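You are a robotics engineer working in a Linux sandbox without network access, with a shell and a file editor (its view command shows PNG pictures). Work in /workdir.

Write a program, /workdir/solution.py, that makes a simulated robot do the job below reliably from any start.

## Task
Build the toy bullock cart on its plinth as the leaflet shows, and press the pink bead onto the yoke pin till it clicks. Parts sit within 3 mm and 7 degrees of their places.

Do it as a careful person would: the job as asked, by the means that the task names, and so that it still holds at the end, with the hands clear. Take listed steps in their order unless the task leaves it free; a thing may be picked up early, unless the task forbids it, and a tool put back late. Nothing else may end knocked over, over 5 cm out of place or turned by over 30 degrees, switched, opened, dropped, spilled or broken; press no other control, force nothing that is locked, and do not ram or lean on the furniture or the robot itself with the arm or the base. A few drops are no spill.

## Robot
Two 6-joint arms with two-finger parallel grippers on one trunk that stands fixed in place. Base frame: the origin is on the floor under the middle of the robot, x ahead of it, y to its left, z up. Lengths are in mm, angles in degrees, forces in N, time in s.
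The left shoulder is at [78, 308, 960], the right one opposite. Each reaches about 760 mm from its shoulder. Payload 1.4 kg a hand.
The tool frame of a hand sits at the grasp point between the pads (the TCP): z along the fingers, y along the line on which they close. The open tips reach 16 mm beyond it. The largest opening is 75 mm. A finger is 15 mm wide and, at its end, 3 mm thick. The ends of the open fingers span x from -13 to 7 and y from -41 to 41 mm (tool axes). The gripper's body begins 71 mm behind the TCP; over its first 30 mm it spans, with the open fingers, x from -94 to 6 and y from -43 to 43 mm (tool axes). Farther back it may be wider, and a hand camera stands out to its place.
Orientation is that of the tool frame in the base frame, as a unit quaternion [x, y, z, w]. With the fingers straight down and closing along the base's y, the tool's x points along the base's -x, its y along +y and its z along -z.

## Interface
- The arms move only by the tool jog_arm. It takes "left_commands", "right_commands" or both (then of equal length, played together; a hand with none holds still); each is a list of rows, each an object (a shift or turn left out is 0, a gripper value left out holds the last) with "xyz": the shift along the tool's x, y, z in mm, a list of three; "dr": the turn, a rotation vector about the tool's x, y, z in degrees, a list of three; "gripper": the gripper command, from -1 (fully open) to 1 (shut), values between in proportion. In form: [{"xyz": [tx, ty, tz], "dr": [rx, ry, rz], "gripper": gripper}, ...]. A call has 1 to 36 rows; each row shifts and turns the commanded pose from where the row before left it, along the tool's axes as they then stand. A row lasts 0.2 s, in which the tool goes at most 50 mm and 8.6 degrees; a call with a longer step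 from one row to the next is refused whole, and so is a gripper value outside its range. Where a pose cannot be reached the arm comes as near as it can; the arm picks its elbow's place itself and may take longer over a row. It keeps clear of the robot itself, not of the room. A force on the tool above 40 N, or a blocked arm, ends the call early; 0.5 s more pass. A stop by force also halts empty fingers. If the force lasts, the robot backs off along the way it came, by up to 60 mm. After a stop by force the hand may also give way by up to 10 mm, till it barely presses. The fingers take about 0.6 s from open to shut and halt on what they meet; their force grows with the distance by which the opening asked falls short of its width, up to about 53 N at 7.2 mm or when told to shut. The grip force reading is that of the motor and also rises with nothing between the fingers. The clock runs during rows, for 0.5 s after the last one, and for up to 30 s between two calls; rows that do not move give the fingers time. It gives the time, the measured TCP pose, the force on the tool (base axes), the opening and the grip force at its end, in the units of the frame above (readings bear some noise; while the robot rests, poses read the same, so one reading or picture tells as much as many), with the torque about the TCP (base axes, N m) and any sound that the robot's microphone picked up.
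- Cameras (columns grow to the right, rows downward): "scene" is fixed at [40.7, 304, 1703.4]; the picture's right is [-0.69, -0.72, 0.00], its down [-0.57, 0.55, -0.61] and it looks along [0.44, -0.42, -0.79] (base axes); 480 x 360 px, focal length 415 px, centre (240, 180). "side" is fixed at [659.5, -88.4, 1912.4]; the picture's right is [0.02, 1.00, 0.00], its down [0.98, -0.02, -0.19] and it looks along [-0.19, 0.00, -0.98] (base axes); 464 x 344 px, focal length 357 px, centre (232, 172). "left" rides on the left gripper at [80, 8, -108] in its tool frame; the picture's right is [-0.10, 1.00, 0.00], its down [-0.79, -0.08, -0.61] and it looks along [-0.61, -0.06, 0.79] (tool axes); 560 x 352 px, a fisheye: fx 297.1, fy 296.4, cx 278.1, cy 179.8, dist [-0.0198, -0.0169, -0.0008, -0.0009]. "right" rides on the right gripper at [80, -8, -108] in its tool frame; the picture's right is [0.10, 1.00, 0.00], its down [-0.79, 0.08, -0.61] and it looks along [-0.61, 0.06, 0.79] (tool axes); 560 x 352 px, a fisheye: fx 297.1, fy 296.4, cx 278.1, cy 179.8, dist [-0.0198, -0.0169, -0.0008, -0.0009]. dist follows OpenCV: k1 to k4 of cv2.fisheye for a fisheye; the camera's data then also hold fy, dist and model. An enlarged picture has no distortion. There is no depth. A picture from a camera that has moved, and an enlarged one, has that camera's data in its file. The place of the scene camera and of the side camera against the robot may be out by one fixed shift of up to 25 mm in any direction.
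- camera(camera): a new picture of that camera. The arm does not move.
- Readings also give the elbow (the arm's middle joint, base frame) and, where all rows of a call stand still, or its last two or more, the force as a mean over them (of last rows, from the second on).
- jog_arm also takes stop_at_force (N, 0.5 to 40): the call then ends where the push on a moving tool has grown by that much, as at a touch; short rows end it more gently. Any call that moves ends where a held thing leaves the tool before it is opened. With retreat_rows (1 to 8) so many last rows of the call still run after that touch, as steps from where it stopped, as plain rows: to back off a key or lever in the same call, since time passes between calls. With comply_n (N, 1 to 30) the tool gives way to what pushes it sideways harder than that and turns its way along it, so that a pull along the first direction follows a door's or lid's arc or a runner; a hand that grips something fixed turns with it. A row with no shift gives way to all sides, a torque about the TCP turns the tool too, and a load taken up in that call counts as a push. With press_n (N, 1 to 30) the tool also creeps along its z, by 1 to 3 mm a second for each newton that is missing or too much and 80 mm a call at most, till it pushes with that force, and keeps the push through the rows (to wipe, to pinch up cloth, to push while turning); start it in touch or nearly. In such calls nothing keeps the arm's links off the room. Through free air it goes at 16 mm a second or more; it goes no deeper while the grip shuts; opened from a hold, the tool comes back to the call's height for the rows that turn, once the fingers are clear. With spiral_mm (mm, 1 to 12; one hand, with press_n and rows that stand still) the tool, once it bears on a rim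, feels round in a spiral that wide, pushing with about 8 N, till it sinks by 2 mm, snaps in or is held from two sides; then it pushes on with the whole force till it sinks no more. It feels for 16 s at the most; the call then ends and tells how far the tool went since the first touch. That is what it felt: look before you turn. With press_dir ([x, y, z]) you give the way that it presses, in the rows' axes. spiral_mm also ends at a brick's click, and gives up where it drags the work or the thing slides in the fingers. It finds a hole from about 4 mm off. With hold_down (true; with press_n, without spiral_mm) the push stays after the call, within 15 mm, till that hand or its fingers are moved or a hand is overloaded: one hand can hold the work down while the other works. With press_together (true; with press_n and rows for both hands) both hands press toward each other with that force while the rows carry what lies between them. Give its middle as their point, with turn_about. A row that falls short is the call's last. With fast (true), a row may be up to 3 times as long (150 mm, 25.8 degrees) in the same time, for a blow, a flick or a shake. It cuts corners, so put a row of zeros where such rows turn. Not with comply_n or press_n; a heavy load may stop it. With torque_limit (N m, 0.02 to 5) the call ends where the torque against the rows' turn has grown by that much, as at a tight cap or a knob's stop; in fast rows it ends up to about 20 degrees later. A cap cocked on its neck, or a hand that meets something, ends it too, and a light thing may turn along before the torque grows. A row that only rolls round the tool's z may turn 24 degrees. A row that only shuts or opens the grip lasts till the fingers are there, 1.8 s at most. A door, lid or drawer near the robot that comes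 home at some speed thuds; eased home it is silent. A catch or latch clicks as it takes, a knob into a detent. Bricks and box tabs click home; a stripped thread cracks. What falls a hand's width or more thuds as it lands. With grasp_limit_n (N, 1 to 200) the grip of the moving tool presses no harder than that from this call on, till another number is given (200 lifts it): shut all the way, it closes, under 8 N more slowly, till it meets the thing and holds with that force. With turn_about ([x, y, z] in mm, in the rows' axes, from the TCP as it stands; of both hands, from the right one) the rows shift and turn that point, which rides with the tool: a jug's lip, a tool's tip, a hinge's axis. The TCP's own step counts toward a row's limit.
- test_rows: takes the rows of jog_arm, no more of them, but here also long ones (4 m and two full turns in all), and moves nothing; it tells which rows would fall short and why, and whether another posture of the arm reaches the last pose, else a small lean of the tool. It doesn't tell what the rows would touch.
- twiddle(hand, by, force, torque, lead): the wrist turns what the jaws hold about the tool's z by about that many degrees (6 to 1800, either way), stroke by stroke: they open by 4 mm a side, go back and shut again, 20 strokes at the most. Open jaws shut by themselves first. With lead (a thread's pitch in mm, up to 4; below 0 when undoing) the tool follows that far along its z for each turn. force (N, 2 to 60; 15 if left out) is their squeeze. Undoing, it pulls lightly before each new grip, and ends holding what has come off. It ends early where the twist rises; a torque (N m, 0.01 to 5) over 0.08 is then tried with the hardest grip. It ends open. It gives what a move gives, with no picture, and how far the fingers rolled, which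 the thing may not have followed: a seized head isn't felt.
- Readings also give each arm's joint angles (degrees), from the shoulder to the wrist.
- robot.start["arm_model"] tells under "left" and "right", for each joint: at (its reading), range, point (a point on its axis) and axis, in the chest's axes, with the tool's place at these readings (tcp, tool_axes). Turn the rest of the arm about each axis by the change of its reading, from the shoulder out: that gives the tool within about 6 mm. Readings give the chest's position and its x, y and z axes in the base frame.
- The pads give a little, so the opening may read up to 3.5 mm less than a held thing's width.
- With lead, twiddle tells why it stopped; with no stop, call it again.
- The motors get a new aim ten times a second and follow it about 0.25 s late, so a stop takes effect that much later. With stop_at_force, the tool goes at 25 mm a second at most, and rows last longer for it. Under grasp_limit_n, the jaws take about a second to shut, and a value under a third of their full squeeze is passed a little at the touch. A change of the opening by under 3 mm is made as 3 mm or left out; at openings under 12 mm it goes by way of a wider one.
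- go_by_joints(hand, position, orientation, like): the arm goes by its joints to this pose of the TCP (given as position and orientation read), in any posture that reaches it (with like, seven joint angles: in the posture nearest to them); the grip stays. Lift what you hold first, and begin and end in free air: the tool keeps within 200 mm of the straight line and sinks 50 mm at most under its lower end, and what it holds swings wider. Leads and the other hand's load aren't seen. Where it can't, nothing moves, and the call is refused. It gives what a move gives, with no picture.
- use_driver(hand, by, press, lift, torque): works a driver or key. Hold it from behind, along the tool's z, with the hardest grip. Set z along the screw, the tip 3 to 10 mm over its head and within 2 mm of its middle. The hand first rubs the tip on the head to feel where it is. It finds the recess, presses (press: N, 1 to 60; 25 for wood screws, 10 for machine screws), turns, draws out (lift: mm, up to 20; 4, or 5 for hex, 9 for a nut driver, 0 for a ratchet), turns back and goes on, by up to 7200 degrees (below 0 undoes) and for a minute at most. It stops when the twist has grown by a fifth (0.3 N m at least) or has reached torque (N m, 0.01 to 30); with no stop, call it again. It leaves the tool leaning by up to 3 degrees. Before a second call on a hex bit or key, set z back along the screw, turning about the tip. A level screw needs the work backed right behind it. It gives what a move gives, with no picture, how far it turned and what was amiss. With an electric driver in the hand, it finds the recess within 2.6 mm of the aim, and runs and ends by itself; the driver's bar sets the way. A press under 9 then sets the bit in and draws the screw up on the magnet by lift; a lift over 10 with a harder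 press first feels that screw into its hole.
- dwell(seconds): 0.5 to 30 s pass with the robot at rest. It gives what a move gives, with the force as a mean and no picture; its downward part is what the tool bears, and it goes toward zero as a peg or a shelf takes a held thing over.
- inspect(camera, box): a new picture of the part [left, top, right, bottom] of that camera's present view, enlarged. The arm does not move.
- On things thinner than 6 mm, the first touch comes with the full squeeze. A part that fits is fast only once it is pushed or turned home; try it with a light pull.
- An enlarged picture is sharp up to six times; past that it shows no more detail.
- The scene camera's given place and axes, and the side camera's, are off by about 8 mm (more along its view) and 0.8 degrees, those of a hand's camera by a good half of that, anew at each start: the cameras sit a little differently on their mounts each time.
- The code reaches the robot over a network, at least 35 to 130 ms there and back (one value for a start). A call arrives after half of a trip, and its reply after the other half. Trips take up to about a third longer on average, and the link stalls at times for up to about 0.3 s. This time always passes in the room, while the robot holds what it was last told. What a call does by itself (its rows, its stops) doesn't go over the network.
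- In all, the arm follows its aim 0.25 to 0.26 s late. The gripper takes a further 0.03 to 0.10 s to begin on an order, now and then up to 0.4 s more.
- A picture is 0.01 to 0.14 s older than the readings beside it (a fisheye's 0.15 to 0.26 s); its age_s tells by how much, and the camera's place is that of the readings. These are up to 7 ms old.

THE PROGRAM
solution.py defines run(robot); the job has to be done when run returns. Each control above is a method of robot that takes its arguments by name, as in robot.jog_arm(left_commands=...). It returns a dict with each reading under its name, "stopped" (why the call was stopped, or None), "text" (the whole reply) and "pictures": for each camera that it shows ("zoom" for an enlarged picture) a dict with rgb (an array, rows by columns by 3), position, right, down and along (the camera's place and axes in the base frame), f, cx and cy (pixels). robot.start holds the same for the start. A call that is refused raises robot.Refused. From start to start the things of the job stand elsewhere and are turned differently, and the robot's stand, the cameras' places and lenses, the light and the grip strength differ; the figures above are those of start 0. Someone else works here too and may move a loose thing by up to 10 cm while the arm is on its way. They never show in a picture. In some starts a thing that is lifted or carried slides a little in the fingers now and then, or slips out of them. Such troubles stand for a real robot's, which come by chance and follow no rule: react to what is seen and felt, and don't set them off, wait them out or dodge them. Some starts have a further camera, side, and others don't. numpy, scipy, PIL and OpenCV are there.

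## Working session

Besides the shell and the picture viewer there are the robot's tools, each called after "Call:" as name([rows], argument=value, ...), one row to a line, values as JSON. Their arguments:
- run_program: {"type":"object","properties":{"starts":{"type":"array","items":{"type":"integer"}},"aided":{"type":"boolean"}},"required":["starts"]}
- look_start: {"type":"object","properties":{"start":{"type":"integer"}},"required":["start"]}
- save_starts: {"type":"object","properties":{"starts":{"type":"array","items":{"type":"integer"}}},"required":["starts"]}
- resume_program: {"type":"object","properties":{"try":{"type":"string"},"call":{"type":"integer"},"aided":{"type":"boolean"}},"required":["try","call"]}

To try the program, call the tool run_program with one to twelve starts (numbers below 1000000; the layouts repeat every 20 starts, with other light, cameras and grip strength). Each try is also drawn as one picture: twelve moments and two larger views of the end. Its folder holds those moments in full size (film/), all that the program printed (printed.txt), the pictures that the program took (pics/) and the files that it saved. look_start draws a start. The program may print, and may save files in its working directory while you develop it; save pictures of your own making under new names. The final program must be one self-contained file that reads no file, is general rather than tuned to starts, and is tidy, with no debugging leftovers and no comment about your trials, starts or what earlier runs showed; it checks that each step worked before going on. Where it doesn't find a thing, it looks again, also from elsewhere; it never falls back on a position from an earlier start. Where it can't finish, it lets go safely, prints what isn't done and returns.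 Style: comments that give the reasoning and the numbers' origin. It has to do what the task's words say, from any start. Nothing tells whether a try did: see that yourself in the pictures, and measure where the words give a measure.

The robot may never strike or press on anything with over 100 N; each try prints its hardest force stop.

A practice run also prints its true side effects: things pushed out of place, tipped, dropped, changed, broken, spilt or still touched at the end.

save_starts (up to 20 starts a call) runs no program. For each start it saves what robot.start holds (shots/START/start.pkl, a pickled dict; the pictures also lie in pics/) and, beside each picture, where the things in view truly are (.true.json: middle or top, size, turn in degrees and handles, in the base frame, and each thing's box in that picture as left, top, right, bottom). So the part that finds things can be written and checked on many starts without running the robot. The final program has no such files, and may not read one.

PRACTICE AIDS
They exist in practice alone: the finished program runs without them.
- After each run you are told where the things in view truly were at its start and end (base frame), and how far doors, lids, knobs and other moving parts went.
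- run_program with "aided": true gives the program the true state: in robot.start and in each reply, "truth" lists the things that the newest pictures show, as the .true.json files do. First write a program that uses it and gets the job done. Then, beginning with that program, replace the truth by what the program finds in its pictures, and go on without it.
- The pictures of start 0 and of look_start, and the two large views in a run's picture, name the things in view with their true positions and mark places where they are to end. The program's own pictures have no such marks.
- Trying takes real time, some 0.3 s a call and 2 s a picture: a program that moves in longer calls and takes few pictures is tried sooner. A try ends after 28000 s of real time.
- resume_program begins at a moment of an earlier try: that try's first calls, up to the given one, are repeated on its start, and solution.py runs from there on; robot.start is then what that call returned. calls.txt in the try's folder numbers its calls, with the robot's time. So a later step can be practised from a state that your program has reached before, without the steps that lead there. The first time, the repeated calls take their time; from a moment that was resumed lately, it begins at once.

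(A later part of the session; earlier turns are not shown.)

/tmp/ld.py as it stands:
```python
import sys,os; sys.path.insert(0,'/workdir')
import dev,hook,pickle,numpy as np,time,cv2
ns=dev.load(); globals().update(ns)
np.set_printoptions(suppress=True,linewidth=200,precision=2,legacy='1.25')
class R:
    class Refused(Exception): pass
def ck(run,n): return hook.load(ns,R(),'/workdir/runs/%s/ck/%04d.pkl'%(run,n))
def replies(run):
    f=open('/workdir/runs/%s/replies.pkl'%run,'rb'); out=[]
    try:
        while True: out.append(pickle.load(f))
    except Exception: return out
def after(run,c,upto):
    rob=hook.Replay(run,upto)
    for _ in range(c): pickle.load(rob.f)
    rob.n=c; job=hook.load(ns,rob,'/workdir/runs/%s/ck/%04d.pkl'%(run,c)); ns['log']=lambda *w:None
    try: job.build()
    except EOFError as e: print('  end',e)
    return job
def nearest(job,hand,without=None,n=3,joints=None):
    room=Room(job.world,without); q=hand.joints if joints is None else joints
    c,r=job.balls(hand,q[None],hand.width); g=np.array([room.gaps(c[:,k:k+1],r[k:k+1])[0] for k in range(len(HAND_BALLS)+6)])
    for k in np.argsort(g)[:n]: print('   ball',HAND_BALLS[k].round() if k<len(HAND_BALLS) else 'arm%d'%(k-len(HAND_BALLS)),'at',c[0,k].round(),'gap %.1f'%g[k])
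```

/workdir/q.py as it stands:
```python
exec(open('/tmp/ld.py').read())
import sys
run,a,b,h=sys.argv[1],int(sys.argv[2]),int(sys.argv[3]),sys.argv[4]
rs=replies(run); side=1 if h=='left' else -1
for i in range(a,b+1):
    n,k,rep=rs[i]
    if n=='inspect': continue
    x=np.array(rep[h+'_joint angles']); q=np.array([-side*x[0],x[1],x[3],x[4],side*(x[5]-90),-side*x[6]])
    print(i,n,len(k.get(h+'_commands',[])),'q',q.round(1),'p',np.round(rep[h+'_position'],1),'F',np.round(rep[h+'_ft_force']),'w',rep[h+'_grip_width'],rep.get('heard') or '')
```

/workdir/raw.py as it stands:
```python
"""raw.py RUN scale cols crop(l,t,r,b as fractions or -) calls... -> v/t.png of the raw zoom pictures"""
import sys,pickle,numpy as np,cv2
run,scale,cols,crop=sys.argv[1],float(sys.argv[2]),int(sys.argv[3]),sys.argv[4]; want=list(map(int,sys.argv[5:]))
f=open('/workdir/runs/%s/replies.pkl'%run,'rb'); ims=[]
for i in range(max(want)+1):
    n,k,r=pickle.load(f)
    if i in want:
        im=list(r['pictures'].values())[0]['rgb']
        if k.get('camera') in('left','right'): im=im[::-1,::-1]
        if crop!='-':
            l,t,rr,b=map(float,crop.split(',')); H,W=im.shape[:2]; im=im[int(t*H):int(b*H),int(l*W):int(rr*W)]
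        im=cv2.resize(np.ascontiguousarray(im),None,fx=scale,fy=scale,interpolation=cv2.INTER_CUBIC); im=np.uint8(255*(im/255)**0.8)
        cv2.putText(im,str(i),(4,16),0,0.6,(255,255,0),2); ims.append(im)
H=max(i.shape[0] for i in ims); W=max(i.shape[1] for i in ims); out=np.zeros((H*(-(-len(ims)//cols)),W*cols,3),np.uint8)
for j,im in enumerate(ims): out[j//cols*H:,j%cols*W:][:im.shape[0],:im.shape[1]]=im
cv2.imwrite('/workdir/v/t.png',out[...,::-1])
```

Call:
run_program(starts=[44,48])

```text
start 44: the program ran to its end; ended at 2159 s after 1069 calls; force stops 0; side effects: none; picture: runs/033_start44/film.png
truly, at the start (base frame, mm): cart plinth middle [588.0, -34.0, 777.0], turned -94.0 degrees; brass linchpin middle [421.0, 424.0, 746.0], turned 171.0 degrees; cart side rail middle [542.0, -274.0, 768.0], turned -91.0 degrees; cart wheel middle [497.0, 206.0, 785.0], turned -90.0 degrees; cart wheel middle [497.0, 331.0, 785.0], turned -90.0 degrees; brass linchpin middle [377.0, 110.0, 746.0], turned 78.0 degrees; cart side rail middle [587.0, -275.0, 768.0], turned -91.0 degrees; red cart stake middle [437.0, -280.0, 777.0], turned 89.0 degrees; wooden bullock middle [631.0, -539.0, 753.0], turned -7.0 degrees; yellow cart stake middle [438.0, -230.0, 777.0], turned 89.0 degrees; red cart stake middle [436.0, -330.0, 777.0], turned 89.0 degrees; red cart stake middle [488.0, -231.0, 777.0], turned 89.0 degrees; cart bed middle [612.0, 268.0, 782.0], turned -90.0 degrees; yellow cart stake middle [486.0, -331.0, 777.0], turned 89.0 degrees; red cart stake middle [487.0, -281.0, 777.0], turned 89.0 degrees; toy milk churn middle [455.0, -385.0, 775.0], turned 89.0 degrees
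truly, at the end (base frame, mm): cart plinth middle [480.0, -59.0, 777.0], turned -36.0 degrees; brass linchpin middle [421.0, 424.0, 746.0], turned 171.0 degrees; cart side rail middle [409.0, -35.0, 860.0], turned 145.0 degrees; cart wheel middle [445.0, 17.0, 798.0], turned -35.0 degrees; cart wheel middle [397.0, -50.0, 798.0], turned 145.0 degrees; brass linchpin middle [456.0, 31.0, 808.0], turned -170.0 degrees; cart side rail middle [435.0, 2.0, 860.0], turned -35.0 degrees; red cart stake middle [398.0, 27.0, 837.0], turned 100.0 degrees; wooden bullock middle [522.0, -136.0, 792.0], turned -36.0 degrees; yellow cart stake middle [434.0, 2.0, 837.0], turned 71.0 degrees; red cart stake middle [444.0, -60.0, 837.0], turned 113.0 degrees; red cart stake middle [470.0, -24.0, 837.0], turned -20.0 degrees; cart bed middle [467.0, -50.0, 812.0], turned -35.0 degrees; yellow cart stake middle [408.0, -35.0, 837.0], turned 100.0 degrees; red cart stake middle [372.0, -9.0, 837.0], turned -51.0 degrees; toy milk churn middle [403.0, -4.0, 835.0], turned -83.0 degrees
77 the right arm does not reach
360 there is no way to take the linchpin to its place
380 there is no way to take the linchpin to its place
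423 the linchpin is nowhere to be seen
456 there is no way to take the linchpin to its place
456 giving up on linchpin
715 the linchpin seems to have left its place
745 the linchpin seems to have left its place
842 the fingers do not get round the rail
912 the rail does not sit right
DONE fitted 18 calls 1069 t 2159

start 48: the program ran to its end; ended at 3144 s after 1428 calls; force stops 0; side effects: none; picture: runs/033_start48/film.png
truly, at the start (base frame, mm): cart plinth middle [481.0, 38.0, 777.0], turned -92.0 degrees; brass linchpin middle [358.0, 173.0, 755.0], turned 12.0 degrees; cart side rail middle [470.0, -215.0, 768.0], turned -90.0 degrees; cart wheel middle [447.0, 296.0, 785.0], turned -93.0 degrees; cart wheel middle [453.0, 421.0, 785.0], turned -93.0 degrees; brass linchpin middle [335.0, 407.0, 746.0], turned 52.0 degrees; cart side rail middle [515.0, -215.0, 768.0], turned -90.0 degrees; red cart stake middle [365.0, -223.0, 777.0], turned 90.0 degrees; wooden bullock middle [648.0, -416.0, 753.0], turned -152.0 degrees; yellow cart stake middle [365.0, -173.0, 777.0], turned 90.0 degrees; red cart stake middle [366.0, -273.0, 777.0], turned 90.0 degrees; red cart stake middle [415.0, -173.0, 777.0], turned 90.0 degrees; cart bed middle [565.0, 352.0, 782.0], turned -93.0 degrees; yellow cart stake middle [416.0, -273.0, 777.0], turned 90.0 degrees; red cart stake middle [415.0, -223.0, 777.0], turned 90.0 degrees; toy milk churn middle [386.0, -328.0, 775.0], turned 90.0 degrees
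truly, at the end (base frame, mm): cart plinth middle [417.0, -14.0, 777.0], turned -30.0 degrees; brass linchpin middle [366.0, 212.0, 746.0], turned 101.0 degrees; cart side rail middle [384.0, 184.0, 817.0], turned 55.0 degrees; cart wheel middle [412.0, 101.0, 781.0], turned -125.0 degrees; cart wheel middle [344.0, 148.0, 781.0], turned 55.0 degrees; brass linchpin middle [431.0, 97.0, 786.0], turned 116.0 degrees; cart side rail middle [424.0, 155.0, 817.0], turned -128.0 degrees; red cart stake middle [359.0, 143.0, 838.0], turned 178.0 degrees; wooden bullock middle [505.0, -21.0, 792.0], turned -30.0 degrees; yellow cart stake middle [413.0, 138.0, 804.0], turned 156.0 degrees; red cart stake middle [392.0, 189.0, 771.0], turned -2.0 degrees; red cart stake middle [431.0, 161.0, 771.0], turned 116.0 degrees; cart bed middle [363.0, 102.0, 832.0], turned -125.0 degrees; yellow cart stake middle [375.0, 167.0, 804.0], turned -99.0 degrees; red cart stake middle [396.0, 115.0, 838.0], turned 31.0 degrees; toy milk churn middle [406.0, 160.0, 786.0], turned 29.0 degrees
493 the linchpin seems to have left its place
523 the bullock seems to have left its place
735 the linchpin seems to have left its place
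816 the yoke does not sit right
835 audit bullock
889 the bullock seems to have left its place
912 the bullock seems to have left its place
1014 the bullock seems to have left its place
1063 audit bullock
1063 audit linchpin
1063 audit linchpin
1063 not all parts are seen in their places
1105 the fingers do not get round the bullock
1122 audit wheel
1122 audit driver
1122 audit yellow stake
1122 audit red stake
1122 audit red stake
1122 audit red stake
1122 audit red stake
1122 audit rail
1122 audit rail
1164 the fingers do not get round the bullock
1255 the bed seems to have left its place
1268 audit bed
1268 audit wheel
1268 audit churn
1268 audit yellow stake
1304 the bed is nowhere to be seen
1346 the bed is nowhere to be seen
1388 the bed is nowhere to be seen
1428 the bed is nowhere to be seen
1428 giving up on bed
FAILED Trouble(Trouble('the bed is nowhere to be seen')) fitted 4 calls 1428 t 3144
```

```bash
cd /workdir; grep -E "TROUBLE|\] pick|\] put|\] fit|plinth to|unsure" runs/033_start44/log.txt | cut -c1-175
```

```text
[32 74/142] plinth to [492. -55. 740.] [  0.   0. -35.] cost 166 stay 365 of 75
[32 74/142] pick plinth right cost 1.7 direct w 15.8 at [593. -19. 803.] z [ 0.6   0.29 -0.74] grasp [-19.  -2.  63.] q [29. 54. 75.  7. -1.  2.]
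[43 113/185] put plinth at [492. -55. 740.] up [0. 0. 1.] z [ 0.04  0.68 -0.73]
[49 122/208] pick bullock right cost 25.2 via w 6.3 at [ 459. -512.  770.] z [ 0.21  0.54 -0.82] grasp [-24.  16.  24.] q [ -36.   56.   72.   63.   35. -108.]
[55 137/229] put bullock at [ 483. -427.  756.] up [0. 0. 1.] z [ 0.4  0.7 -0.6]
[61 149/254] pick bullock right cost 4.7 direct w 27.3 at [ 478. -427.  806.] z [-0.09  0.06 -0.99] grasp [ 8. -0. 51.] q [-20.  57.  61.  66.   2.   9.]
[72 168/280] fit bullock at [ 514. -126.  750.] z [ 0.06 -0.08 -0.99] q [  27.   48.   77.   52.   -6. -114.]
[77 184/315] TROUBLE the right arm does not reach
[78 185/320] fit bullock at [558. -64. 750.] z [ 0.09 -0.06 -0.99] q [  31.   65.   46.   64.   -6. -114.]
[114 244/447] pick bullock right cost 33.8 via w 6.7 at [ 620. -497.  765.] z [ 0.57 -0.08 -0.82] grasp [-7. 12.  3.] q [-21.  59.  70.  14.  10. -11.]
[129 271/484] put bullock at [ 396. -490.  753.] up [ 0.5  -0.87  0.  ] z [ 0.51  0.31 -0.8 ]
[135 280/503] pick bullock right cost 27.0 via w 28.2 at [ 413. -535.  767.] z [-0.19 -0.11 -0.98] grasp [-9. 13. 48.] q [-26.  56.  74.  55. -12. -54.]
[143 296/522] put bullock at [ 474. -539.  753.] up [-0.87  0.5   0.  ] z [ 0.1   0.2  -0.98]
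[149 307/548] pick bullock right cost 15.7 via w 28.3 at [ 428. -509.  765.] z [ 0.44 -0.25 -0.86] grasp [-3. 12. 54.] q [-24.  31. 130. -14.  -2. -85.]
[155 327/569] put bullock at [ 550. -414.  756.] up [0. 0. 1.] z [ 0.86 -0.01 -0.51]
[161 340/594] pick bullock right cost 0.2 direct w 27.3 at [ 555. -406.  807.] z [ 0.01  0.1  -0.99] grasp [ 8.  0. 51.] q [ -10.   55.   61.   63.    5. -101.]
[175 367/624] fit bullock at [ 511. -125.  750.] z [ 0.09 -0.1  -0.99] q [19. 57. 58. 60. -9. 55.]
[197 404/695] pick bed left cost 9.2 direct w 9.7 at [567. 327. 778.] z [ 0.5  -0.22 -0.84] grasp [ -3. -52.   2.] q [  8.  51.  83.  20. -16.   0.]
[207 422/717] fit bed at [426. -15. 806.] z [ 0.5   0.25 -0.83] q [ -54.   47.   78.   50.   31. -110.]
[225 453/775] pick wheel left cost 0.3 direct w 7.9 at [504. 219. 828.] z [ 0.   -0.26 -0.96] grasp [-43.  12.  -0.] q [-10.  46.  73.  59. -13.  79.]
[239 480/801] fit wheel at [451.  17. 799.] z [ 0.21 -0.17 -0.96] q [-31.  47.  70.  50.  -3.   6.]
[266 517/877] pick wheel left cost 0.3 direct w 7.9 at [505. 321. 829.] z [-0.    0.25 -0.97] grasp [-43. -12.   0.] q [  2.  46.  74.  62.  17. -88.]
[279 541/898] fit wheel at [402. -48. 799.] z [ 0.23 -0.18 -0.96] q [-51.  48.  67.  50.   2. -14.]
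[317 600/995] pick linchpin left cost 15.5 direct w 11.8 at [372. 114. 759.] z [ 0.42 -0.1  -0.9 ] grasp [12. -0. 14.] q [-33.  30. 124.   5.   9. -18.]
[326 616/1011] fit linchpin at [462.  33. 803.] z [-0.1  -0.91 -0.41] q [ -11.   56.   93.   22.  -64. -101.]
[360 669/1108] TROUBLE there is no way to take the linchpin to its place
[375 727/1176] pick linchpin left cost 37.4 via w 11.8 at [441.  24. 824.] z [ 0.26 -0.62 -0.74] grasp [12. -3.  4.] q [-28.  33. 104.   9. -24.  12.]
[380 748/1212] TROUBLE there is no way to take the linchpin to its place
[385 774/1245] pick linchpin right cost 14.9 direct w 11.8 at [417. -61. 828.] z [-0.36  0.6  -0.71] grasp [11.  6. 14.] q [16. 59. 67. 66. 43. 26.]
[423 870/1364] TROUBLE the linchpin is nowhere to be seen
[456 949/1482] TROUBLE there is no way to take the linchpin to its place
[456 949/1482] TROUBLE giving up on linchpin
[456 949/1495] pick driver right cost 21.7 via w 23.7 at [ 699. -282.  762.] z [ 0.62  0.11 -0.77] grasp [11.  3.  1.] q [-2. 74. 45. 22.  9. 17.]
[474 1004/1543] put driver at [ 454. -496.  752.] up [-0.5  -0.87  0.  ] z [-0.25 -0.53 -0.81]
[480 1015/1561] pick driver right cost 5.1 direct w 21.7 at [ 437. -532.  761.] z [ 0.28  0.51 -0.82] grasp [ 9.  2. 38.] q [ -41.   54.   78.   55.   36. -105.]
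[498 1048/1595] fit driver at [440. -23. 816.] z [-0.14  0.78 -0.62] q [15. 43. 95. 35. 50. 97.]
[514 1079/1680] pick churn right cost 0.0 direct w 18.8 at [ 458. -379.  801.] z [-0.02 -0.1  -0.99] grasp [ 0.  0. 45.] q [-17.  36.  97.  45.  -3.  88.]
[521 1093/1702] fit churn at [407.   2. 815.] z [ 0.01  0.1  -0.99] q [ 43.  45.  67.  62.   3. -42.]
[545 1136/1801] pick yellow stake right cost 1.1 direct w 11.2 at [ 441. -227.  797.] z [-0.07  0.3  -0.95] grasp [ 1. -2. 42.] q [  9.  33. 103.  44.  19. -95.]
[559 1161/1839] fit yellow stake at [438.   8. 815.] z [-0.05  0.32 -0.95] q [ 38.  46.  65.  59.  16. -58.]
[586 1205/1950] pick yellow stake right cost 1.4 direct w 11.2 at [ 488. -329.  796.] z [ 0.14  0.47 -0.87] grasp [-1. -4. 41.] q [-10.  39.  94.  42.  31. -84.]
[593 1220/1972] fit yellow stake at [412. -29. 816.] z [ 0.05  0.5  -0.86] q [ 33.  27.  97.  35.  22. -48.]
[612 1247/2044] pick red stake right cost 0.0 direct w 11.2 at [ 439. -324.  792.] z [ 0.    0.1  -0.99] grasp [-0. -0. 37.] q [-13.  36. 102.  42.   7.  77.]
[618 1263/2068] fit red stake at [446. -54. 816.] z [-0.05  0.09 -0.99] q [24. 41. 76. 61.  6. 89.]
[639 1298/2161] pick red stake right cost 0.0 direct w 11.2 at [ 440. -274.  793.] z [ 0.   0.1 -1. ] grasp [-0. -0. 37.] q [  7.  33. 104.  40.   8. -82.]
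[647 1317/2187] fit red stake at [398.  32. 815.] z [-0.05  0.12 -0.99] q [ 47.  48.  63.  65.   6. -66.]
[715 1440/2511] TROUBLE the linchpin seems to have left its place
[717 1448/2527] pick red stake right cost 0.1 direct w 11.2 at [ 492. -274.  797.] z [-0.02  0.09 -1.  ] grasp [ 0. -1. 42.] q [-5. 48. 80. 54.  7. 70.]
[725 1463/2550] fit red stake at [375.  -3. 814.] z [ 0.09 -0.07 -0.99] q [ 52.  35.  86.  57.  -6. -91.]
[745 1495/2645] TROUBLE the linchpin seems to have left its place
[747 1503/2661] pick red stake right cost 1.2 direct w 11.2 at [ 493. -225.  792.] z [-0.08  0.3  -0.95] grasp [ 0. -1. 37.] q [  8.  44.  86.  51.  19. -96.]
[755 1518/2687] fit red stake at [475. -17. 816.] z [ 0.32  0.06 -0.95] q [35. 44. 70. 46. -8. 24.]
[773 1546/2769] pick rail right cost 3.3 direct w 12.0 at [ 548. -268.  779.] z [ 0.03  0.1  -0.99] grasp [ 1.  0. 15.] q [-4. 56. 68. 54.  8. 86.]
[780 1562/2796] fit rail at [413. -26. 855.] z [ 0.08 -0.07 -0.99] q [  46.   35.   81.   62.   -6. -101.]
[810 1616/2939] pick rail right cost 7.5 direct w 12.0 at [ 593. -268.  779.] z [ 0.01  0.1  -0.99] grasp [ 1.  0. 15.] q [-4. 69. 43. 66.  8. 87.]
[842 1668/3011] TROUBLE the fingers do not get round the rail
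[846 1679/3055] pick rail right cost 10.7 direct w 13.4 at [ 591. -267.  781.] z [ 0.2  -0.11 -0.97] grasp [-1. -3. 17.] q [ 10.  58.  67.  43.  -7. -80.]
[863 1729/3118] fit rail at [440.   9. 856.] z [ 0.11 -0.05 -0.99] q [ 47.  44.  66.  65.  -8. -97.]
[912 1824/3410] TROUBLE the rail does not sit right
[919 1849/3449] pick rail left cost 5.5 direct w 12.0 at [428.  23. 870.] z [ 0.24 -0.18 -0.95] grasp [-14.   0.  15.] q [-37.  43.  70.  52.   1.  -8.]
[934 1874/3501] fit rail at [436.  13. 855.] z [ 0.26 -0.2  -0.95] q [-38.  41.  71.  52.   1.  -2.]
[963 1916/3636] pick yoke right cost 12.8 direct w 12.5 at [ 628. -309.  780.] z [ 0.22  0.1  -0.97] grasp [43. -3. 16.] q [  1.  64.  51.  49.   5. -89.]
[972 1946/3668] put yoke at [ 500. -370.  756.] up [0. 0. 1.] z [ 0.06 -0.05 -1.  ]
[978 1956/3712] pick yoke right cost 10.2 direct w 11.4 at [ 488. -379.  772.] z [ 0.27  0.15 -0.95] grasp [17.  0. 16.] q [-12.  42.  94.  29.  11. -42.]
[987 1996/3746] fit yoke at [ 556. -104.  815.] z [ 0.2   0.28 -0.94] q [ 18.  52.  58.  53.  11. -33.]
[1008 2030/3813] pick bead left cost 7.4 direct w 15.1 at [420. 257. 775.] z [-0.05  0.49 -0.87] grasp [11. -0. 17.] q [-24.  56.  84.  59.  26.  55.]
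[1017 2045/3826] fit bead at [ 558. -103.  822.] z [ 0.37 -0.72 -0.59] q [-34.  58.  58.  16. -23.  21.]
[1047 2099/3942] pick bead right cost 5.4 direct w 15.1 at [ 556. -106.  844.] z [ 0.05  0.24 -0.97] grasp [-3.  2. 20.] q [ 12.  52.  62.  57.  12. 108.]
[1057 2125/3965] fit bead at [ 557. -103.  822.] z [ 0.04  0.31 -0.95] q [ 10.  52.  63.  57.  19. 106.]
```

View /workdir/runs/033_start48/film.png

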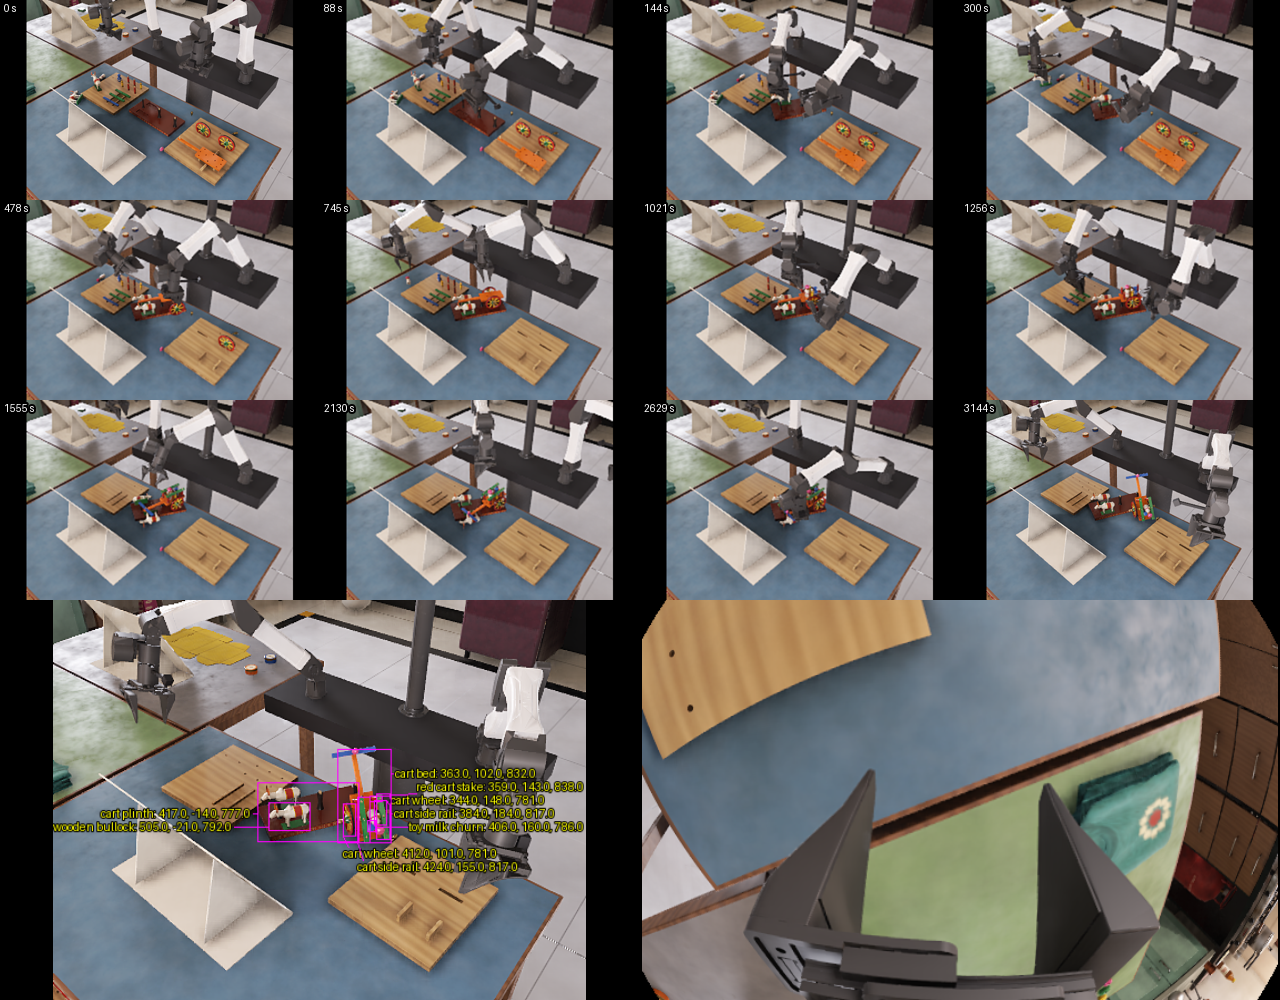

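```bash
cd /workdir && grep -E "TROUBLE|\] pick|\] put|\] fit|plinth to|unsure" runs/033_start48/log.txt | cut -c1-165 | head -100
```

```text
[22 56/116] plinth to [433. -14. 740.] [  0.   0. -34.] cost 125 stay 312 of 97
[22 56/116] pick plinth left cost 0.3 direct w 15.8 at [479.  51. 804.] z [-0.01 -0.31 -0.95] grasp [-21.   0.  64.] q [-30.  54.  64.  54. -15.  65.]
[33 95/157] put plinth at [433. -14. 740.] up [0. 0. 1.] z [ 0.26 -0.16 -0.95]
[39 104/177] pick bullock right cost 0.0 direct w 28.2 at [ 524. -373.  807.] z [-0.01 -0.1  -0.99] grasp [-12.   0.  51.] q [-11.  47.  78.  53.  -7.  98.]
[48 121/200] fit bullock at [456. -78. 750.] z [ 0.08 -0.05 -1.  ] q [28. 49. 75. 53. -4. 63.]
[109 211/404] pick bullock right cost 26.6 via w 6.7 at [ 649. -384.  765.] z [ 0.52  0.28 -0.81] grasp [  3. -12.   3.] q [-11.  66.  56.  29.  24. -34.]
[120 233/433] put bullock at [ 523. -364.  770.] up [-1.  0.  0.] z [ 0.02 -0.62 -0.79]
[126 244/462] pick bullock right cost 14.1 via w 6.3 at [ 499. -390.  785.] z [ 0.74 -0.01 -0.67] grasp [-24. -15.  26.] q [-13.  30. 129. -26.  11. -10.]
[145 278/505] put bullock at [ 527. -483.  740.] up [0. 0. 1.] z [ 0.35  0.57 -0.74]
[151 291/527] pick bullock right cost 0.3 direct w 28.2 at [ 519. -479.  791.] z [ 0.23  0.17 -0.96] grasp [-12.  -1.  50.] q [-27.  57.  63.  50.  15.   4.]
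[168 316/557] fit bullock at [497. -12. 750.] z [ 0.27  0.17 -0.95] q [31. 50. 74. 37.  1. 65.]
[194 354/637] pick bed left cost 0.4 direct w 60.0 at [568. 420. 782.] z [ 0.02  0.08 -1.  ] grasp [-20.  -0.   7.] q [  7.  59.  63.  52.   5. 102.]
[201 367/651] fit bed at [365.  31. 806.] z [-0.09  0.05 -0.99] q [-41.  49.  73.  65.   1.  -3.]
[254 444/798] pick wheel left cost 0.1 direct w 7.9 at [447. 277. 829.] z [ 0.02  0.05 -1.  ] grasp [-44. -10.   0.] q [  3.  32.  97.  49.   3. -81.]
[263 463/817] fit wheel at [387.  67. 798.] z [ 0.09 -0.06 -0.99] q [-30.  35.  91.  49.  -1.  10.]
[300 505/905] pick wheel left cost 0.1 direct w 7.9 at [453. 402. 829.] z [ 0.02  0.05 -1.  ] grasp [-44. -10.   0.] q [ 20.  38.  88.  52.   3. -64.]
[310 526/923] fit wheel at [341.  -1. 799.] z [ 0.06 -0.04 -1.  ] q [-52.  40.  81.  55.   1. -12.]
[348 579/1028] pick linchpin left cost 18.2 direct w 11.8 at [328. 404. 758.] z [ 0.35 -0.26 -0.9 ] grasp [12. -0. 14.] q [ 29.  21. 136.  12. -24.  67.]
[360 602/1048] fit linchpin at [400.  80. 803.] z [-0.08 -0.91 -0.42] q [ -5.  49. 106.  34. -63. -84.]
[379 632/1104] pick linchpin left cost 1.9 direct w 11.8 at [362. 163. 771.] z [-0.11  0.   -0.99] grasp [ 1. -1. 20.] q [-24.  37. 107.  38.  -1.   6.]
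[389 656/1123] fit linchpin at [332. -18. 804.] z [ 0.09  0.05 -0.99] q [-57.  39.  87.  54.   6.  71.]
[407 689/1188] pick driver right cost 11.9 via w 21.7 at [ 434. -456.  763.] z [ 0.01  0.   -1.  ] grasp [12. -0. 31.] q [-18.  47.  90.  41.  -0. -31.]
[429 727/1223] put driver at [ 514. -466.  752.] up [-0.5  -0.87  0.  ] z [-0.02 -0.01 -1.  ]
[435 737/1241] pick driver right cost 3.9 direct w 23.5 at [ 482. -524.  761.] z [ 0.29  0.51 -0.81] grasp [ 9. -0. 64.] q [-35.  59.  68.  57.  36. -98.]
[445 757/1260] fit driver at [384.  18. 815.] z [-0.33  0.7  -0.63] q [25. 46. 81. 55. 49. 86.]
[465 796/1322] pick churn right cost 0.0 direct w 18.8 at [ 390. -338.  802.] z [ 0.03  0.1  -1.  ] grasp [-0. -0. 45.] q [ -2.  22. 119.  36.   8. -78.]
[471 811/1337] fit churn at [348.  44. 815.] z [-0.03  0.13 -0.99] q [ 54.  47.  62.  66.   4. -48.]
[493 846/1394] TROUBLE the linchpin seems to have left its place
[495 851/1403] pick yellow stake right cost 1.2 direct w 11.2 at [ 368. -181.  797.] z [ 0.09 -0.27 -0.96] grasp [-1.  2. 42.] q [ 25.  25. 116.  40. -16.  98.]
[504 869/1420] fit yellow stake at [378.  51. 816.] z [-0.04  0.3  -0.95] q [ 48.  44.  68.  56.  15. -52.]
[523 904/1479] TROUBLE the bullock seems to have left its place
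[526 915/1490]    unsure linchpin 0.74 [[0.0, 0.1, -3.8]] 1
[528 921/1498] pick yellow stake right cost 1.3 direct w 11.2 at [ 418. -282.  798.] z [-0.    0.1  -0.99] grasp [-0. -1. 42.] q [ -6.  30. 111.  39.   7.  83.]
[541 941/1521] fit yellow stake at [350.  14. 815.] z [ 0.12 -0.04 -0.99] q [  57.   33.   91.   52.   -7. -105.]
[560 979/1596] pick red stake right cost 0.0 direct w 11.2 at [ 368. -230.  792.] z [ 0.05 -0.09 -0.99] grasp [-0.  0. 37.] q [ 26.  20. 127.  31.  -4. -96.]
[572 1001/1628] fit red stake at [388.  -9. 816.] z [-0.04  0.1  -0.99] q [ 35.  37.  83.  57.   6. 101.]
[589 1029/1713] pick red stake right cost 0.1 direct w 11.2 at [ 368. -282.  793.] z [ 0.02  0.1  -0.99] grasp [-0. -0. 37.] q [  9.  22. 122.  33.   8. -68.]
[595 1045/1741] fit red stake at [315.  39. 815.] z [-0.01  0.12 -0.99] q [ 57.  41.  75.  58.   4. -45.]
[614 1080/1838] pick red stake right cost 0.2 direct w 11.2 at [ 417. -181.  798.] z [-0.02 -0.09 -1.  ] grasp [ 0.  1. 42.] q [ 27.  41.  90.  51.  -3. -50.]
[621 1094/1860] fit red stake at [341.  76. 815.] z [ 0.09 -0.05 -0.99] q [  62.   48.   65.   66.   -6. -100.]
[674 1192/2144] pick red stake right cost 1.0 direct w 11.2 at [ 417. -235.  797.] z [ 0.12  0.48 -0.87] grasp [-1. -4. 41.] q [ -7.  31. 122.  23.  32.  97.]
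[683 1212/2173] fit red stake at [413.  27. 815.] z [-0.21  0.47 -0.86] q [29. 47. 75. 54. 31. 93.]
[702 1243/2267] pick rail right cost 3.3 direct w 12.0 at [ 472. -224.  779.] z [ 0.    0.1  -0.99] grasp [ 1.  0. 15.] q [ 3. 42. 95. 41.  9. 91.]
[709 1257/2288] fit rail at [350.  14. 855.] z [ 0.11 -0.06 -0.99] q [ 57.  36.  81.  61.  -7. -89.]
[735 1302/2422] TROUBLE the linchpin seems to have left its place
[739 1313/2441] pick rail right cost 4.9 direct w 12.0 at [ 517. -221.  779.] z [ 0.02 -0.1  -0.99] grasp [-1.  0. 15.] q [ 19.  55.  71.  53.  -5. -73.]
[747 1326/2462] fit rail at [376.  52. 855.] z [ 0.12 -0.06 -0.99] q [ 57.  48.  61.  69.  -8. -92.]
[787 1393/2696] pick yoke right cost 5.0 direct w 11.4 at [ 561. -179.  780.] z [ 0.06 -0.1  -0.99] grasp [-43.   0.  15.] q [ 12.  59.  61.  56.  -5. 100.]
[796 1415/2729] fit yoke at [501. -61. 815.] z [ 0.03  0.11 -0.99] q [ 28.  54.  55.  66.   6. -28.]
[816 1452/2889] TROUBLE the yoke does not sit right
[821 1474/2959]    unsure bullock 0.22 [[-0.2, -1.0, 0.4], [-0.2, 1.2, 0.4]] 2
[821 1474/2959]    unsure bullock 0.7 [[-1.5, 1.5, 2.4], [-1.5, 1.5, 3.2]] 6
[821 1474/2959]    unsure bed 0.67 [[0.4, 2.3, 0.3], [0.8, -6.9, -1.4]] 5
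[823 1484/2984]    unsure bullock 0.16 [[-0.0, -1.1, 0.5], [0.0, 1.1, 0.5]] 2
[823 1484/2984]    unsure bed 0.59 [[-0.1, 10.3, 9.3], [0.8, -2.4, 3.0]] 11
[826 1498/3025]    unsure bullock 0.18 [[-0.2, -1.2, 0.5], [-0.2, 0.9, 0.5]] 2
[826 1498/3025]    unsure bed 0.21 [[-1.5, 8.1, 4.1], [-1.1, -1.2, 1.9]] 12
[835 1546/3115] TROUBLE audit bullock
[837 1555/3136] pick bullock right cost 23.9 via w 28.2 at [ 442. -123.  775.] z [ 0.18 -0.09 -0.98] grasp [ -0. -13.  44.] q [25. 42. 93. 36. -9. 58.]
[845 1584/3184] put bullock at [ 514. -300.  770.] up [-0.5  -0.87  0.  ] z [ 0.06 -0.33 -0.94]
[851 1592/3213] pick bullock right cost 13.8 via w 6.3 at [ 483. -311.  785.] z [ 0.36  0.65 -0.67] grasp [ 20. -15.  26.] q [-13.  38. 108.  19.  47. -69.]
[858 1611/3239] put bullock at [ 467. -323.  756.] up [0. 0. 1.] z [ 0.33  0.58 -0.74]
[864 1625/3266] pick bullock right cost 0.2 direct w 27.3 at [ 473. -326.  807.] z [ 0.11 -0.04 -0.99] grasp [ 8.  0. 51.] q [-4. 39. 91. 41. -2. 24.]
[871 1638/3289] fit bullock at [465. -61. 750.] z [ 0.09 -0.05 -0.99] q [28. 56. 62. 59. -5. 61.]
[889 1674/3406] TROUBLE the bullock seems to have left its place
[912 1776/3591] TROUBLE the bullock seems to have left its place
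[934 1878/3769] pick bead left cost 13.0 direct w 21.9 at [633. 197. 759.] z [ 0.34 -0.58 -0.74] grasp [10. -8.  6.] q [ -3.  67.  57.  30. -35.  54.]
[944 1923/3801] put bead at [462. 385. 764.] up [0.87 0.5  0.  ] z [ 0.54 -0.43 -0.72]
[950 1932/3823] pick bead left cost 18.2 via w 15.1 at [467. 393. 777.] z [ 0.  0. -1.] grasp [14. -0.  9.] q [ 15.  50.  80.  48.   4. -15.]
[961 1955/3844] put bead at [480. 310. 764.] up [-0. -1.  0.] z [ 0.01 -0.02 -1.  ]
[967 1966/3859] pick bead left cost 8.2 direct w 15.1 at [481. 295. 774.] z [-0.    0.58 -0.82] grasp [11. -0. 17.] q [-17.  56.  84.  50.  36.  73.]
[978 1983/3876] fit bead at [532.  -1. 819.] z [-0.   -0.82 -0.57] q [-20.  54.  64.  41. -51.  63.]
[998 2018/3963] pick bead left cost 8.3 direct w 15.1 at [528.   2. 842.] z [ 0.45  0.07 -0.89] grasp [-1.  6. 19.] q [-34.  54.  59.  43.  19. -44.]
[1007 2040/3984] fit bead at [532.   3. 821.] z [ 0.45  0.1  -0.89] q [-34.  58.  47.  55.  20. -44.]
[1014 2048/4011] TROUBLE the bullock seems to have left its place
[1052 2205/4196]    unsure bullock 0.11 [[-0.7, -8.8, 0.1], [0.9, 5.7, 0.1]] 12
[1052 2205/4196]    unsure bed 0.22 [[-11.1, 30.3, 12.3], [-7.0, 1.7, 9.1]] 17
[1052 2205/4196]    unsure wheel 0.45 [[1.8, 9.8, 7.3]] 16
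[1052 2205/4196]    unsure wheel 0.76 [[9.6, -1.3, -3.0]] 8
[1052 2205/4196]    unsure linchpin 0.83 [[-10.4, 1.2, -1.0]] 5
[1052 2205/4196]    unsure linchpin 0.71 [[-2.9, 5.6, -0.6]] 14
[1052 2205/4196]    unsure driver 0.67 [[-6.7, 7.5, -12.2]] 14
[1052 2205/4196]    unsure churn 0.47 [[-0.9, -2.2, 2.0]] 2
[1052 2205/4196]    unsure yellow stake 0.42 [[-9.6, -0.7, -9.1]] 8
[1052 2205/4196]    unsure yellow stake 0.41 [[-2.6, 1.0, 4.8]] 3
[1052 2205/4196]    unsure red stake 0.41 [[-3.8, -6.0, -6.3]] 5
[1052 2205/4196]    unsure red stake 0.14 [[0.3, 1.9, -7.3]] 1
[1052 2205/4196]    unsure red stake 0.76 [[-5.3, -0.5, -1.9]] 16
[1052 2205/4196]    unsure red stake 0.49 [[2.2, 3.6, 3.5]] 7
[1052 2205/4196]    unsure rail 0.42 [[-5.0, 6.9, -2.6], [-4.6, -1.5, -1.2]] 6
[1052 2205/4196]    unsure yoke 0.37 [[-5.8, 16.9, 26.6], [-5.8, 14.9, 25.6]] 23
[1052 2205/4196]    unsure bead 0.45 [[-0.6, 4.2, 7.0]] 9
[1054 2218/4209]    unsure bullock 0.18 [[-0.9, -8.0, 0.7], [0.7, 6.6, 0.7]] 12
[1054 2218/4209]    unsure bed 0.79 [[-15.1, 37.9, -5.4], [-6.2, -0.1, 11.8]] 25
[1054 2218/4209]    unsure wheel 0.76 [[0.4, 1.2, -0.1]] 7
[1054 2218/4209]    unsure linchpin 0.84 [[1.7, 1.7, 0.8]] 6
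[1054 2218/4209]    unsure driver 0.84 [[-0.9, 2.7, -2.1]] 2
[1054 2218/4209]    unsure yellow stake 0.58 [[2.3, -1.8, 1.5]] 4
[1054 2218/4209]    unsure red stake 0.57 [[0.6, -7.6, -5.6]] 6
[1054 2218/4209]    unsure red stake 0.81 [[-1.6, 1.5, -6.0]] 7
```

```bash
cd /workdir && awk -F'[][ ]' '$2>=352 && $2<=385' runs/033_start44/log.txt | grep -v trim | cut -c1-200
```

```text
[353 658/1074]    stabbed [[2.21, -0.26, 6.41]] lag [ 0.1  1.6 -0.4 -1.5  0.4  0. ]
[354 664/1083]    wiggled [[-1.03, -0.32, -0.08]]
[355 664/1085]     look left j0 bed 0.77 linch 0.78
[355 664/1085]    miss [[-0.47, 0.59, 0.17]] was [[-0.8, -0.3, 0.1]] [2.9 2.1 0.1] sd [0.47 0.56 0.64]
[356 664/1087]     look right j0 bed 0.64 linch 0.80
[356 664/1087]    miss [[-0.33, 0.43, -0.02]] was [[-0.5, 0.6, 0.2]] [3.4 1.9 0.1] sd [0.39 0.46 0.32]
[359 669/1093]     look left j0 bed 0.77 linch 0.84
[359 669/1093]    miss [[-0.23, -0.12, 0.28]] was [[0.0, -0.0, 0.0]] [-1.   2.1  0.3] sd [3.06 9.42 1.81]
[360 669/1095]     look right j0 bed 0.70 linch 0.83
[360 669/1095]    miss [[-0.35, -0.07, 0.05]] was [[-0.2, -0.1, 0.3]] [-0.4  2.5  0.2] sd [3.08 9.44 1.47]
[360 669/1095] CHECKPOINT 360 6
[360 669/1108] TROUBLE there is no way to take the linchpin to its place
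[363 694/1128]     look left j0 bed 0.79 wheel 0.78 wheel 0.76 plint 0.79 bullo 0.75 bullo 0.75 linch 0.79
[363 694/1128] CHECKPOINT 363 6
[365 701/1135]     look right j0 tray 0.44 linch 0.16
[365 701/1135]     find linchpin False  []
[366 701/1138]     look right j0 
[366 701/1138]     find linchpin False  ['88 0.74 20', '117 0.67 16']
[369 715/1148]     look scene j0 
[370 715/1149]     look scene j0 
[371 715/1150]     look scene j0 
[372 715/1154]     find linchpin True (array([402., -43., 815.]), array([-0.73,  0.62,  0.29])) ['325 0.70 104', '250 0.69 71']
[374 727/1164]     look left j0 linch 0.43
[374 727/1165]     find linchpin False  ['45 0.00 0', '44 0.00 0']
[375 727/1167]     look left j0 
[375 727/1168]     find linchpin True (array([441.,  20., 813.]), array([ 0.65, -0.71,  0.28])) ['379 0.66 98', '377 0.64 70']
[375 727/1176]    tightness [7.4, 9.7, 10.8]
[375 727/1176] pick linchpin left cost 37.4 via w 11.8 at [441.  24. 824.] z [ 0.26 -0.62 -0.74] grasp [12. -3.  4.] q [-28.  33. 104.   9. -24.  12.]
[375 727/1176]    opening 0.0 [ 7.46  9.93 12.16 11.99]
[377 742/1186]     look left j0 linch 0.65
[377 742/1187]     find linchpin False  []
[379 748/1194]     look left j0 
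[379 748/1195]     find linchpin False  ['74 0.58 5', '67 0.40 3']
[380 748/1198]     look left j0 
[380 748/1199]     find linchpin True (array([455.,  19., 811.]), array([-0.45, -0.78,  0.44])) ['212 0.65 49', '210 0.61 40']
[380 748/1212] TROUBLE there is no way to take the linchpin to its place
[382 768/1228]     look left j0 bed 0.79 wheel 0.78 wheel 0.76 plint 0.84 bullo 0.77 bullo 0.76 linch 0.79 linch 0.19
[382 768/1228] CHECKPOINT 382 6
[384 774/1236]     look left j0 
[384 774/1237]     find linchpin False  ['213 0.57 27', '182 0.51 21']
[385 774/1239]     look left j0 
[385 774/1240]     find linchpin True (array([407., -51., 819.]), array([ 0.93, -0.33, -0.17])) ['219 0.71 46', '175 0.49 16']
[385 774/1245]    tightness [4.9, 6.5]
[385 774/1245] pick linchpin right cost 14.9 direct w 11.8 at [417. -61. 828.] z [-0.36  0.6  -0.71] grasp [11.  6. 14.] q [16. 59. 67. 66. 43. 26.]
[385 774/1245]    opening 11.999999999999996 [4.85 2.83 2.62 2.46]
```

```bash
cd /workdir && awk -F'[][ ]' '$2>=787 && $2<=821' runs/033_start48/log.txt | cut -c1-210; ls runs/033_start48/o | awk '$1>="0795" && $1<="0822"' | tr '\n' ' '
```

```text
[787 1393/2694]     look left j0 bed 0.74 rail 0.78
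[787 1393/2694]    miss [[-0.1, -0.22, 0.36], [-0.1, 0.02, 0.65]] was [[-0.2, -0.2, 0.6], [-0.2, -0.0, 0.8]] [-0.5  0.2 -0.2] sd [0.18 0.25 0.36]
[787 1393/2694] CHECKPOINT 787 17
[787 1393/2696]    tightness [0.3]
[787 1393/2696] pick yoke right cost 5.0 direct w 11.4 at [ 561. -179.  780.] z [ 0.06 -0.1  -0.99] grasp [-43.   0.  15.] q [ 12.  59.  61.  56.  -5. 100.]
[787 1393/2696]    opening 12.000000000000004 [ 0.13 -0.22 -0.28 -0.32]
[789 1405/2709]     look right j0 yoke 0.85
[791 1408/2716]     look right j0 yoke 0.87
[791 1408/2716]       trim [[-5.1, -3.1, -9.4]] [ 0.    0.    2.02 -1.21 -0.66  0.  ] False
[792 1410/2718]       trim [[-1.7, -2.2, -3.8]] [ 0.    0.    0.79 -0.5  -0.62  0.  ] False
[793 1411/2720]       trim [[-1.1, -1.1, -0.5]] [0. 0. 0. 0. 0. 0.] True
[794 1411/2722]     look right j0 yoke 0.79
[794 1411/2722]       trim [[-1.0, -0.2, -0.5]] [0. 0. 0. 0. 0. 0.] True
[794 1411/2722]   grasp error [-0.1 -1.   0.5] [ 2.2  0.5 -0.1]
[795 1413/2725]   width 10.8
[796 1415/2729] fit yoke at [501. -61. 815.] z [ 0.03  0.11 -0.99] q [ 28.  54.  55.  66.   6. -28.]
[796 1415/2730]    rooms [20. 20. 20. 20.] [0.5 1.  2.2 5.3]
[798 1421/2746]     look right j0 bed 0.72 yoke 0.86
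[798 1421/2746]    miss [[0.15, -3.26, 34.8], [0.16, -2.38, 34.29]] was [[-1.0, -3.5, 33.1], [-1.0, -3.0, 34.0]] [-0.7 -0.7 -1.3] sd [0.74 0.34 0.76]
[799 1424/2754]    views 32 [(8.4, [0.21, -0.8, -0.57]), (8.5, [0.17, -0.68, -0.72]), (8.6, [-0.01, -0.82, -0.57])] took [ 0.21 -0.8  -0.57]
[800 1424/2756]     look left j0 bed 0.70 yoke 0.81
[800 1424/2756]    miss [[-0.16, -3.14, 35.27], [-0.15, -2.29, 34.93]] was [[0.1, -3.3, 34.8], [0.2, -2.4, 34.3]] [ 1.3 -0.5 -1.2] sd [0.29 0.3  0.28]
[801 1426/2760]       trim [[0.1, 0.3, -8.1], [-0.0, 0.3, -8.4]] [ 0.03  0.    0.   -0.49  0.    0.19] False
[802 1428/2762]       trim [[-3.1, -0.3, -7.6], [-3.0, -0.4, -7.6]] [ 0.    0.    0.    0.22  0.36 -0.2 ] False
[803 1429/2765]       trim [[-2.4, -0.7, -7.6], [-2.3, -0.7, -7.6]] [0. 0. 0. 0. 0. 0.] True
[804 1429/2767]     look right j0 bed 0.77 yoke 0.86
[804 1429/2767]    miss [[2.07, -1.31, 24.54], [2.07, -1.35, 24.32]] was [[1.8, -1.6, 24.2], [1.8, -1.5, 24.2]] [-0.2 -0.3  0.1] sd [0.33 0.23 0.39]
[805 1429/2770]     look left j0 bed 0.71 yoke 0.79
[805 1429/2770]    miss [[1.96, -1.33, 24.66], [1.96, -1.32, 24.45]] was [[2.1, -1.3, 24.5], [2.1, -1.4, 24.3]] [ 0.2 -0.3 -0. ] sd [0.24 0.26 0.25]
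[805 1429/2770]       trim [[-2.2, -0.9, -8.1], [-2.2, -0.9, -7.8]] [0. 0. 0. 0. 0. 0.] True
[806 1432/2777]    stabbed [[1.33, -0.63, 10.3], [1.33, -0.63, 10.68]] lag [ 0.   1.1  1.4 -1.3 -0.1  0. ]
[807 1438/2804]    wiggled [[-2.48, 1.43, 5.32], [-2.46, 1.63, 6.56]]
[808 1438/2807]     look right j0 tray 0.43 bed 0.83 yoke 0.87
[808 1438/2807]    miss [[-2.55, 0.59, 7.55], [-2.54, 1.1, 8.35]] was [[-2.3, 1.3, 5.9], [-2.3, 1.5, 7.5]] [ 0.4  1.1 -0.7] sd [0.87 0.34 0.81]
[809 1438/2812]     look left j0 bed 0.73 yoke 0.82
[809 1438/2812]    miss [[-0.85, 0.85, 6.31], [-0.84, 0.99, 7.24]] was [[-2.5, 0.6, 7.6], [-2.5, 1.1, 8.3]] [ 1.4  1.3 -0.2] sd [0.3  0.28 0.33]
[810 1442/2826]    slid [[0.94, 0.24, 0.33], [0.94, 0.15, 0.5]] lag [ 0.2 -1.3  2.2 -2.  -0.9 -0.4]
[811 1442/2828]     look right j0 bed 0.82 yoke 0.84
[811 1442/2828]    miss [[-1.49, 0.31, 0.67], [-1.49, 0.57, 0.51]] was [[0.8, 0.4, 1.1], [0.8, 0.3, 1.7]] [ 0.  -0.2 -0.4] sd [0.88 0.33 0.78]
[812 1442/2834]     look left j0 bed 0.71 yoke 0.80
[812 1442/2834]    miss [[-0.21, 0.37, -0.12], [-0.21, 0.34, -0.12]] was [[-1.5, 0.3, 0.7], [-1.5, 0.6, 0.5]] [ 0.7 -0.   0. ] sd [0.3  0.27 0.34]
[815 1452/2873]     look right j3 bed 0.72 yoke 0.78 plint 0.42 bullo 0.44 bullo 0.42
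[815 1452/2873]    miss [[-5.51, -1.21, 1.49], [-3.37, 0.04, 14.35]] was [[-0.0, 0.0, 0.0], [0.0, -0.0, -0.0]] [-3.9 18.8 -1.2] sd [1.49 2.37 3.32]
[816 1452/2889]     look left j1 bed 0.47 yoke 0.80 bullo 0.14
[816 1452/2889]    miss [[-1.79, -0.98, -1.84], [0.1, 0.5, 10.25]] was [[-5.5, -1.2, 1.5], [-3.4, 0.0, 14.3]] [-2.7 17.6 -1.7] sd [0.33 1.85 2.15]
[816 1452/2889] TROUBLE the yoke does not sit right
[821 1474/2959]     look left j1 bed 0.67 wheel 0.69 wheel 0.75 tray 0.13 stake 0.68 stake 0.71 stake 0.80 stake 0.66 stake 0.74 stake 0.69 rail 0.78 rail 0.63 plint 0.66 bullo 0.70 bullo 0.22 drive 0.79 churn 
[821 1474/2959]    unsure bullock 0.22 [[-0.2, -1.0, 0.4], [-0.2, 1.2, 0.4]] 2
[821 1474/2959]    unsure bullock 0.7 [[-1.5, 1.5, 2.4], [-1.5, 1.5, 3.2]] 6
[821 1474/2959]    unsure bed 0.67 [[0.4, 2.3, 0.3], [0.8, -6.9, -1.4]] 5
0798.jpg 0800.jpg 0804.jpg 0805.jpg 0808.jpg 0809.jpg 0811.jpg 0812.jpg 0815.jpg 0816.jpg 0821.jpg 
```

```bash
cd /workdir && python raw.py 033_start48 0.85 4 - 804 805 811 812 815 816 821 823; python q.py 033_start48 809 815 right
```

```text
810 jog_arm 6 q [ 29.   54.9  56.7  63.8   3.5 -28.3] p [472.9 -82.9 833.9] F [8. 4. 2.] w 10.8 
813 jog_arm 3 q [ 29.   54.9  56.7  63.7   3.1 -28.3] p [474.2 -83.9 834.2] F [-4. -3. -1.] w 19.2 
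814 jog_arm 8 q [ 28.7  53.7  50.7  72.1   2.9 -28.6] p [470.1 -89.3 870.3] F [ 2.  2. -3.] w 19.2 
```

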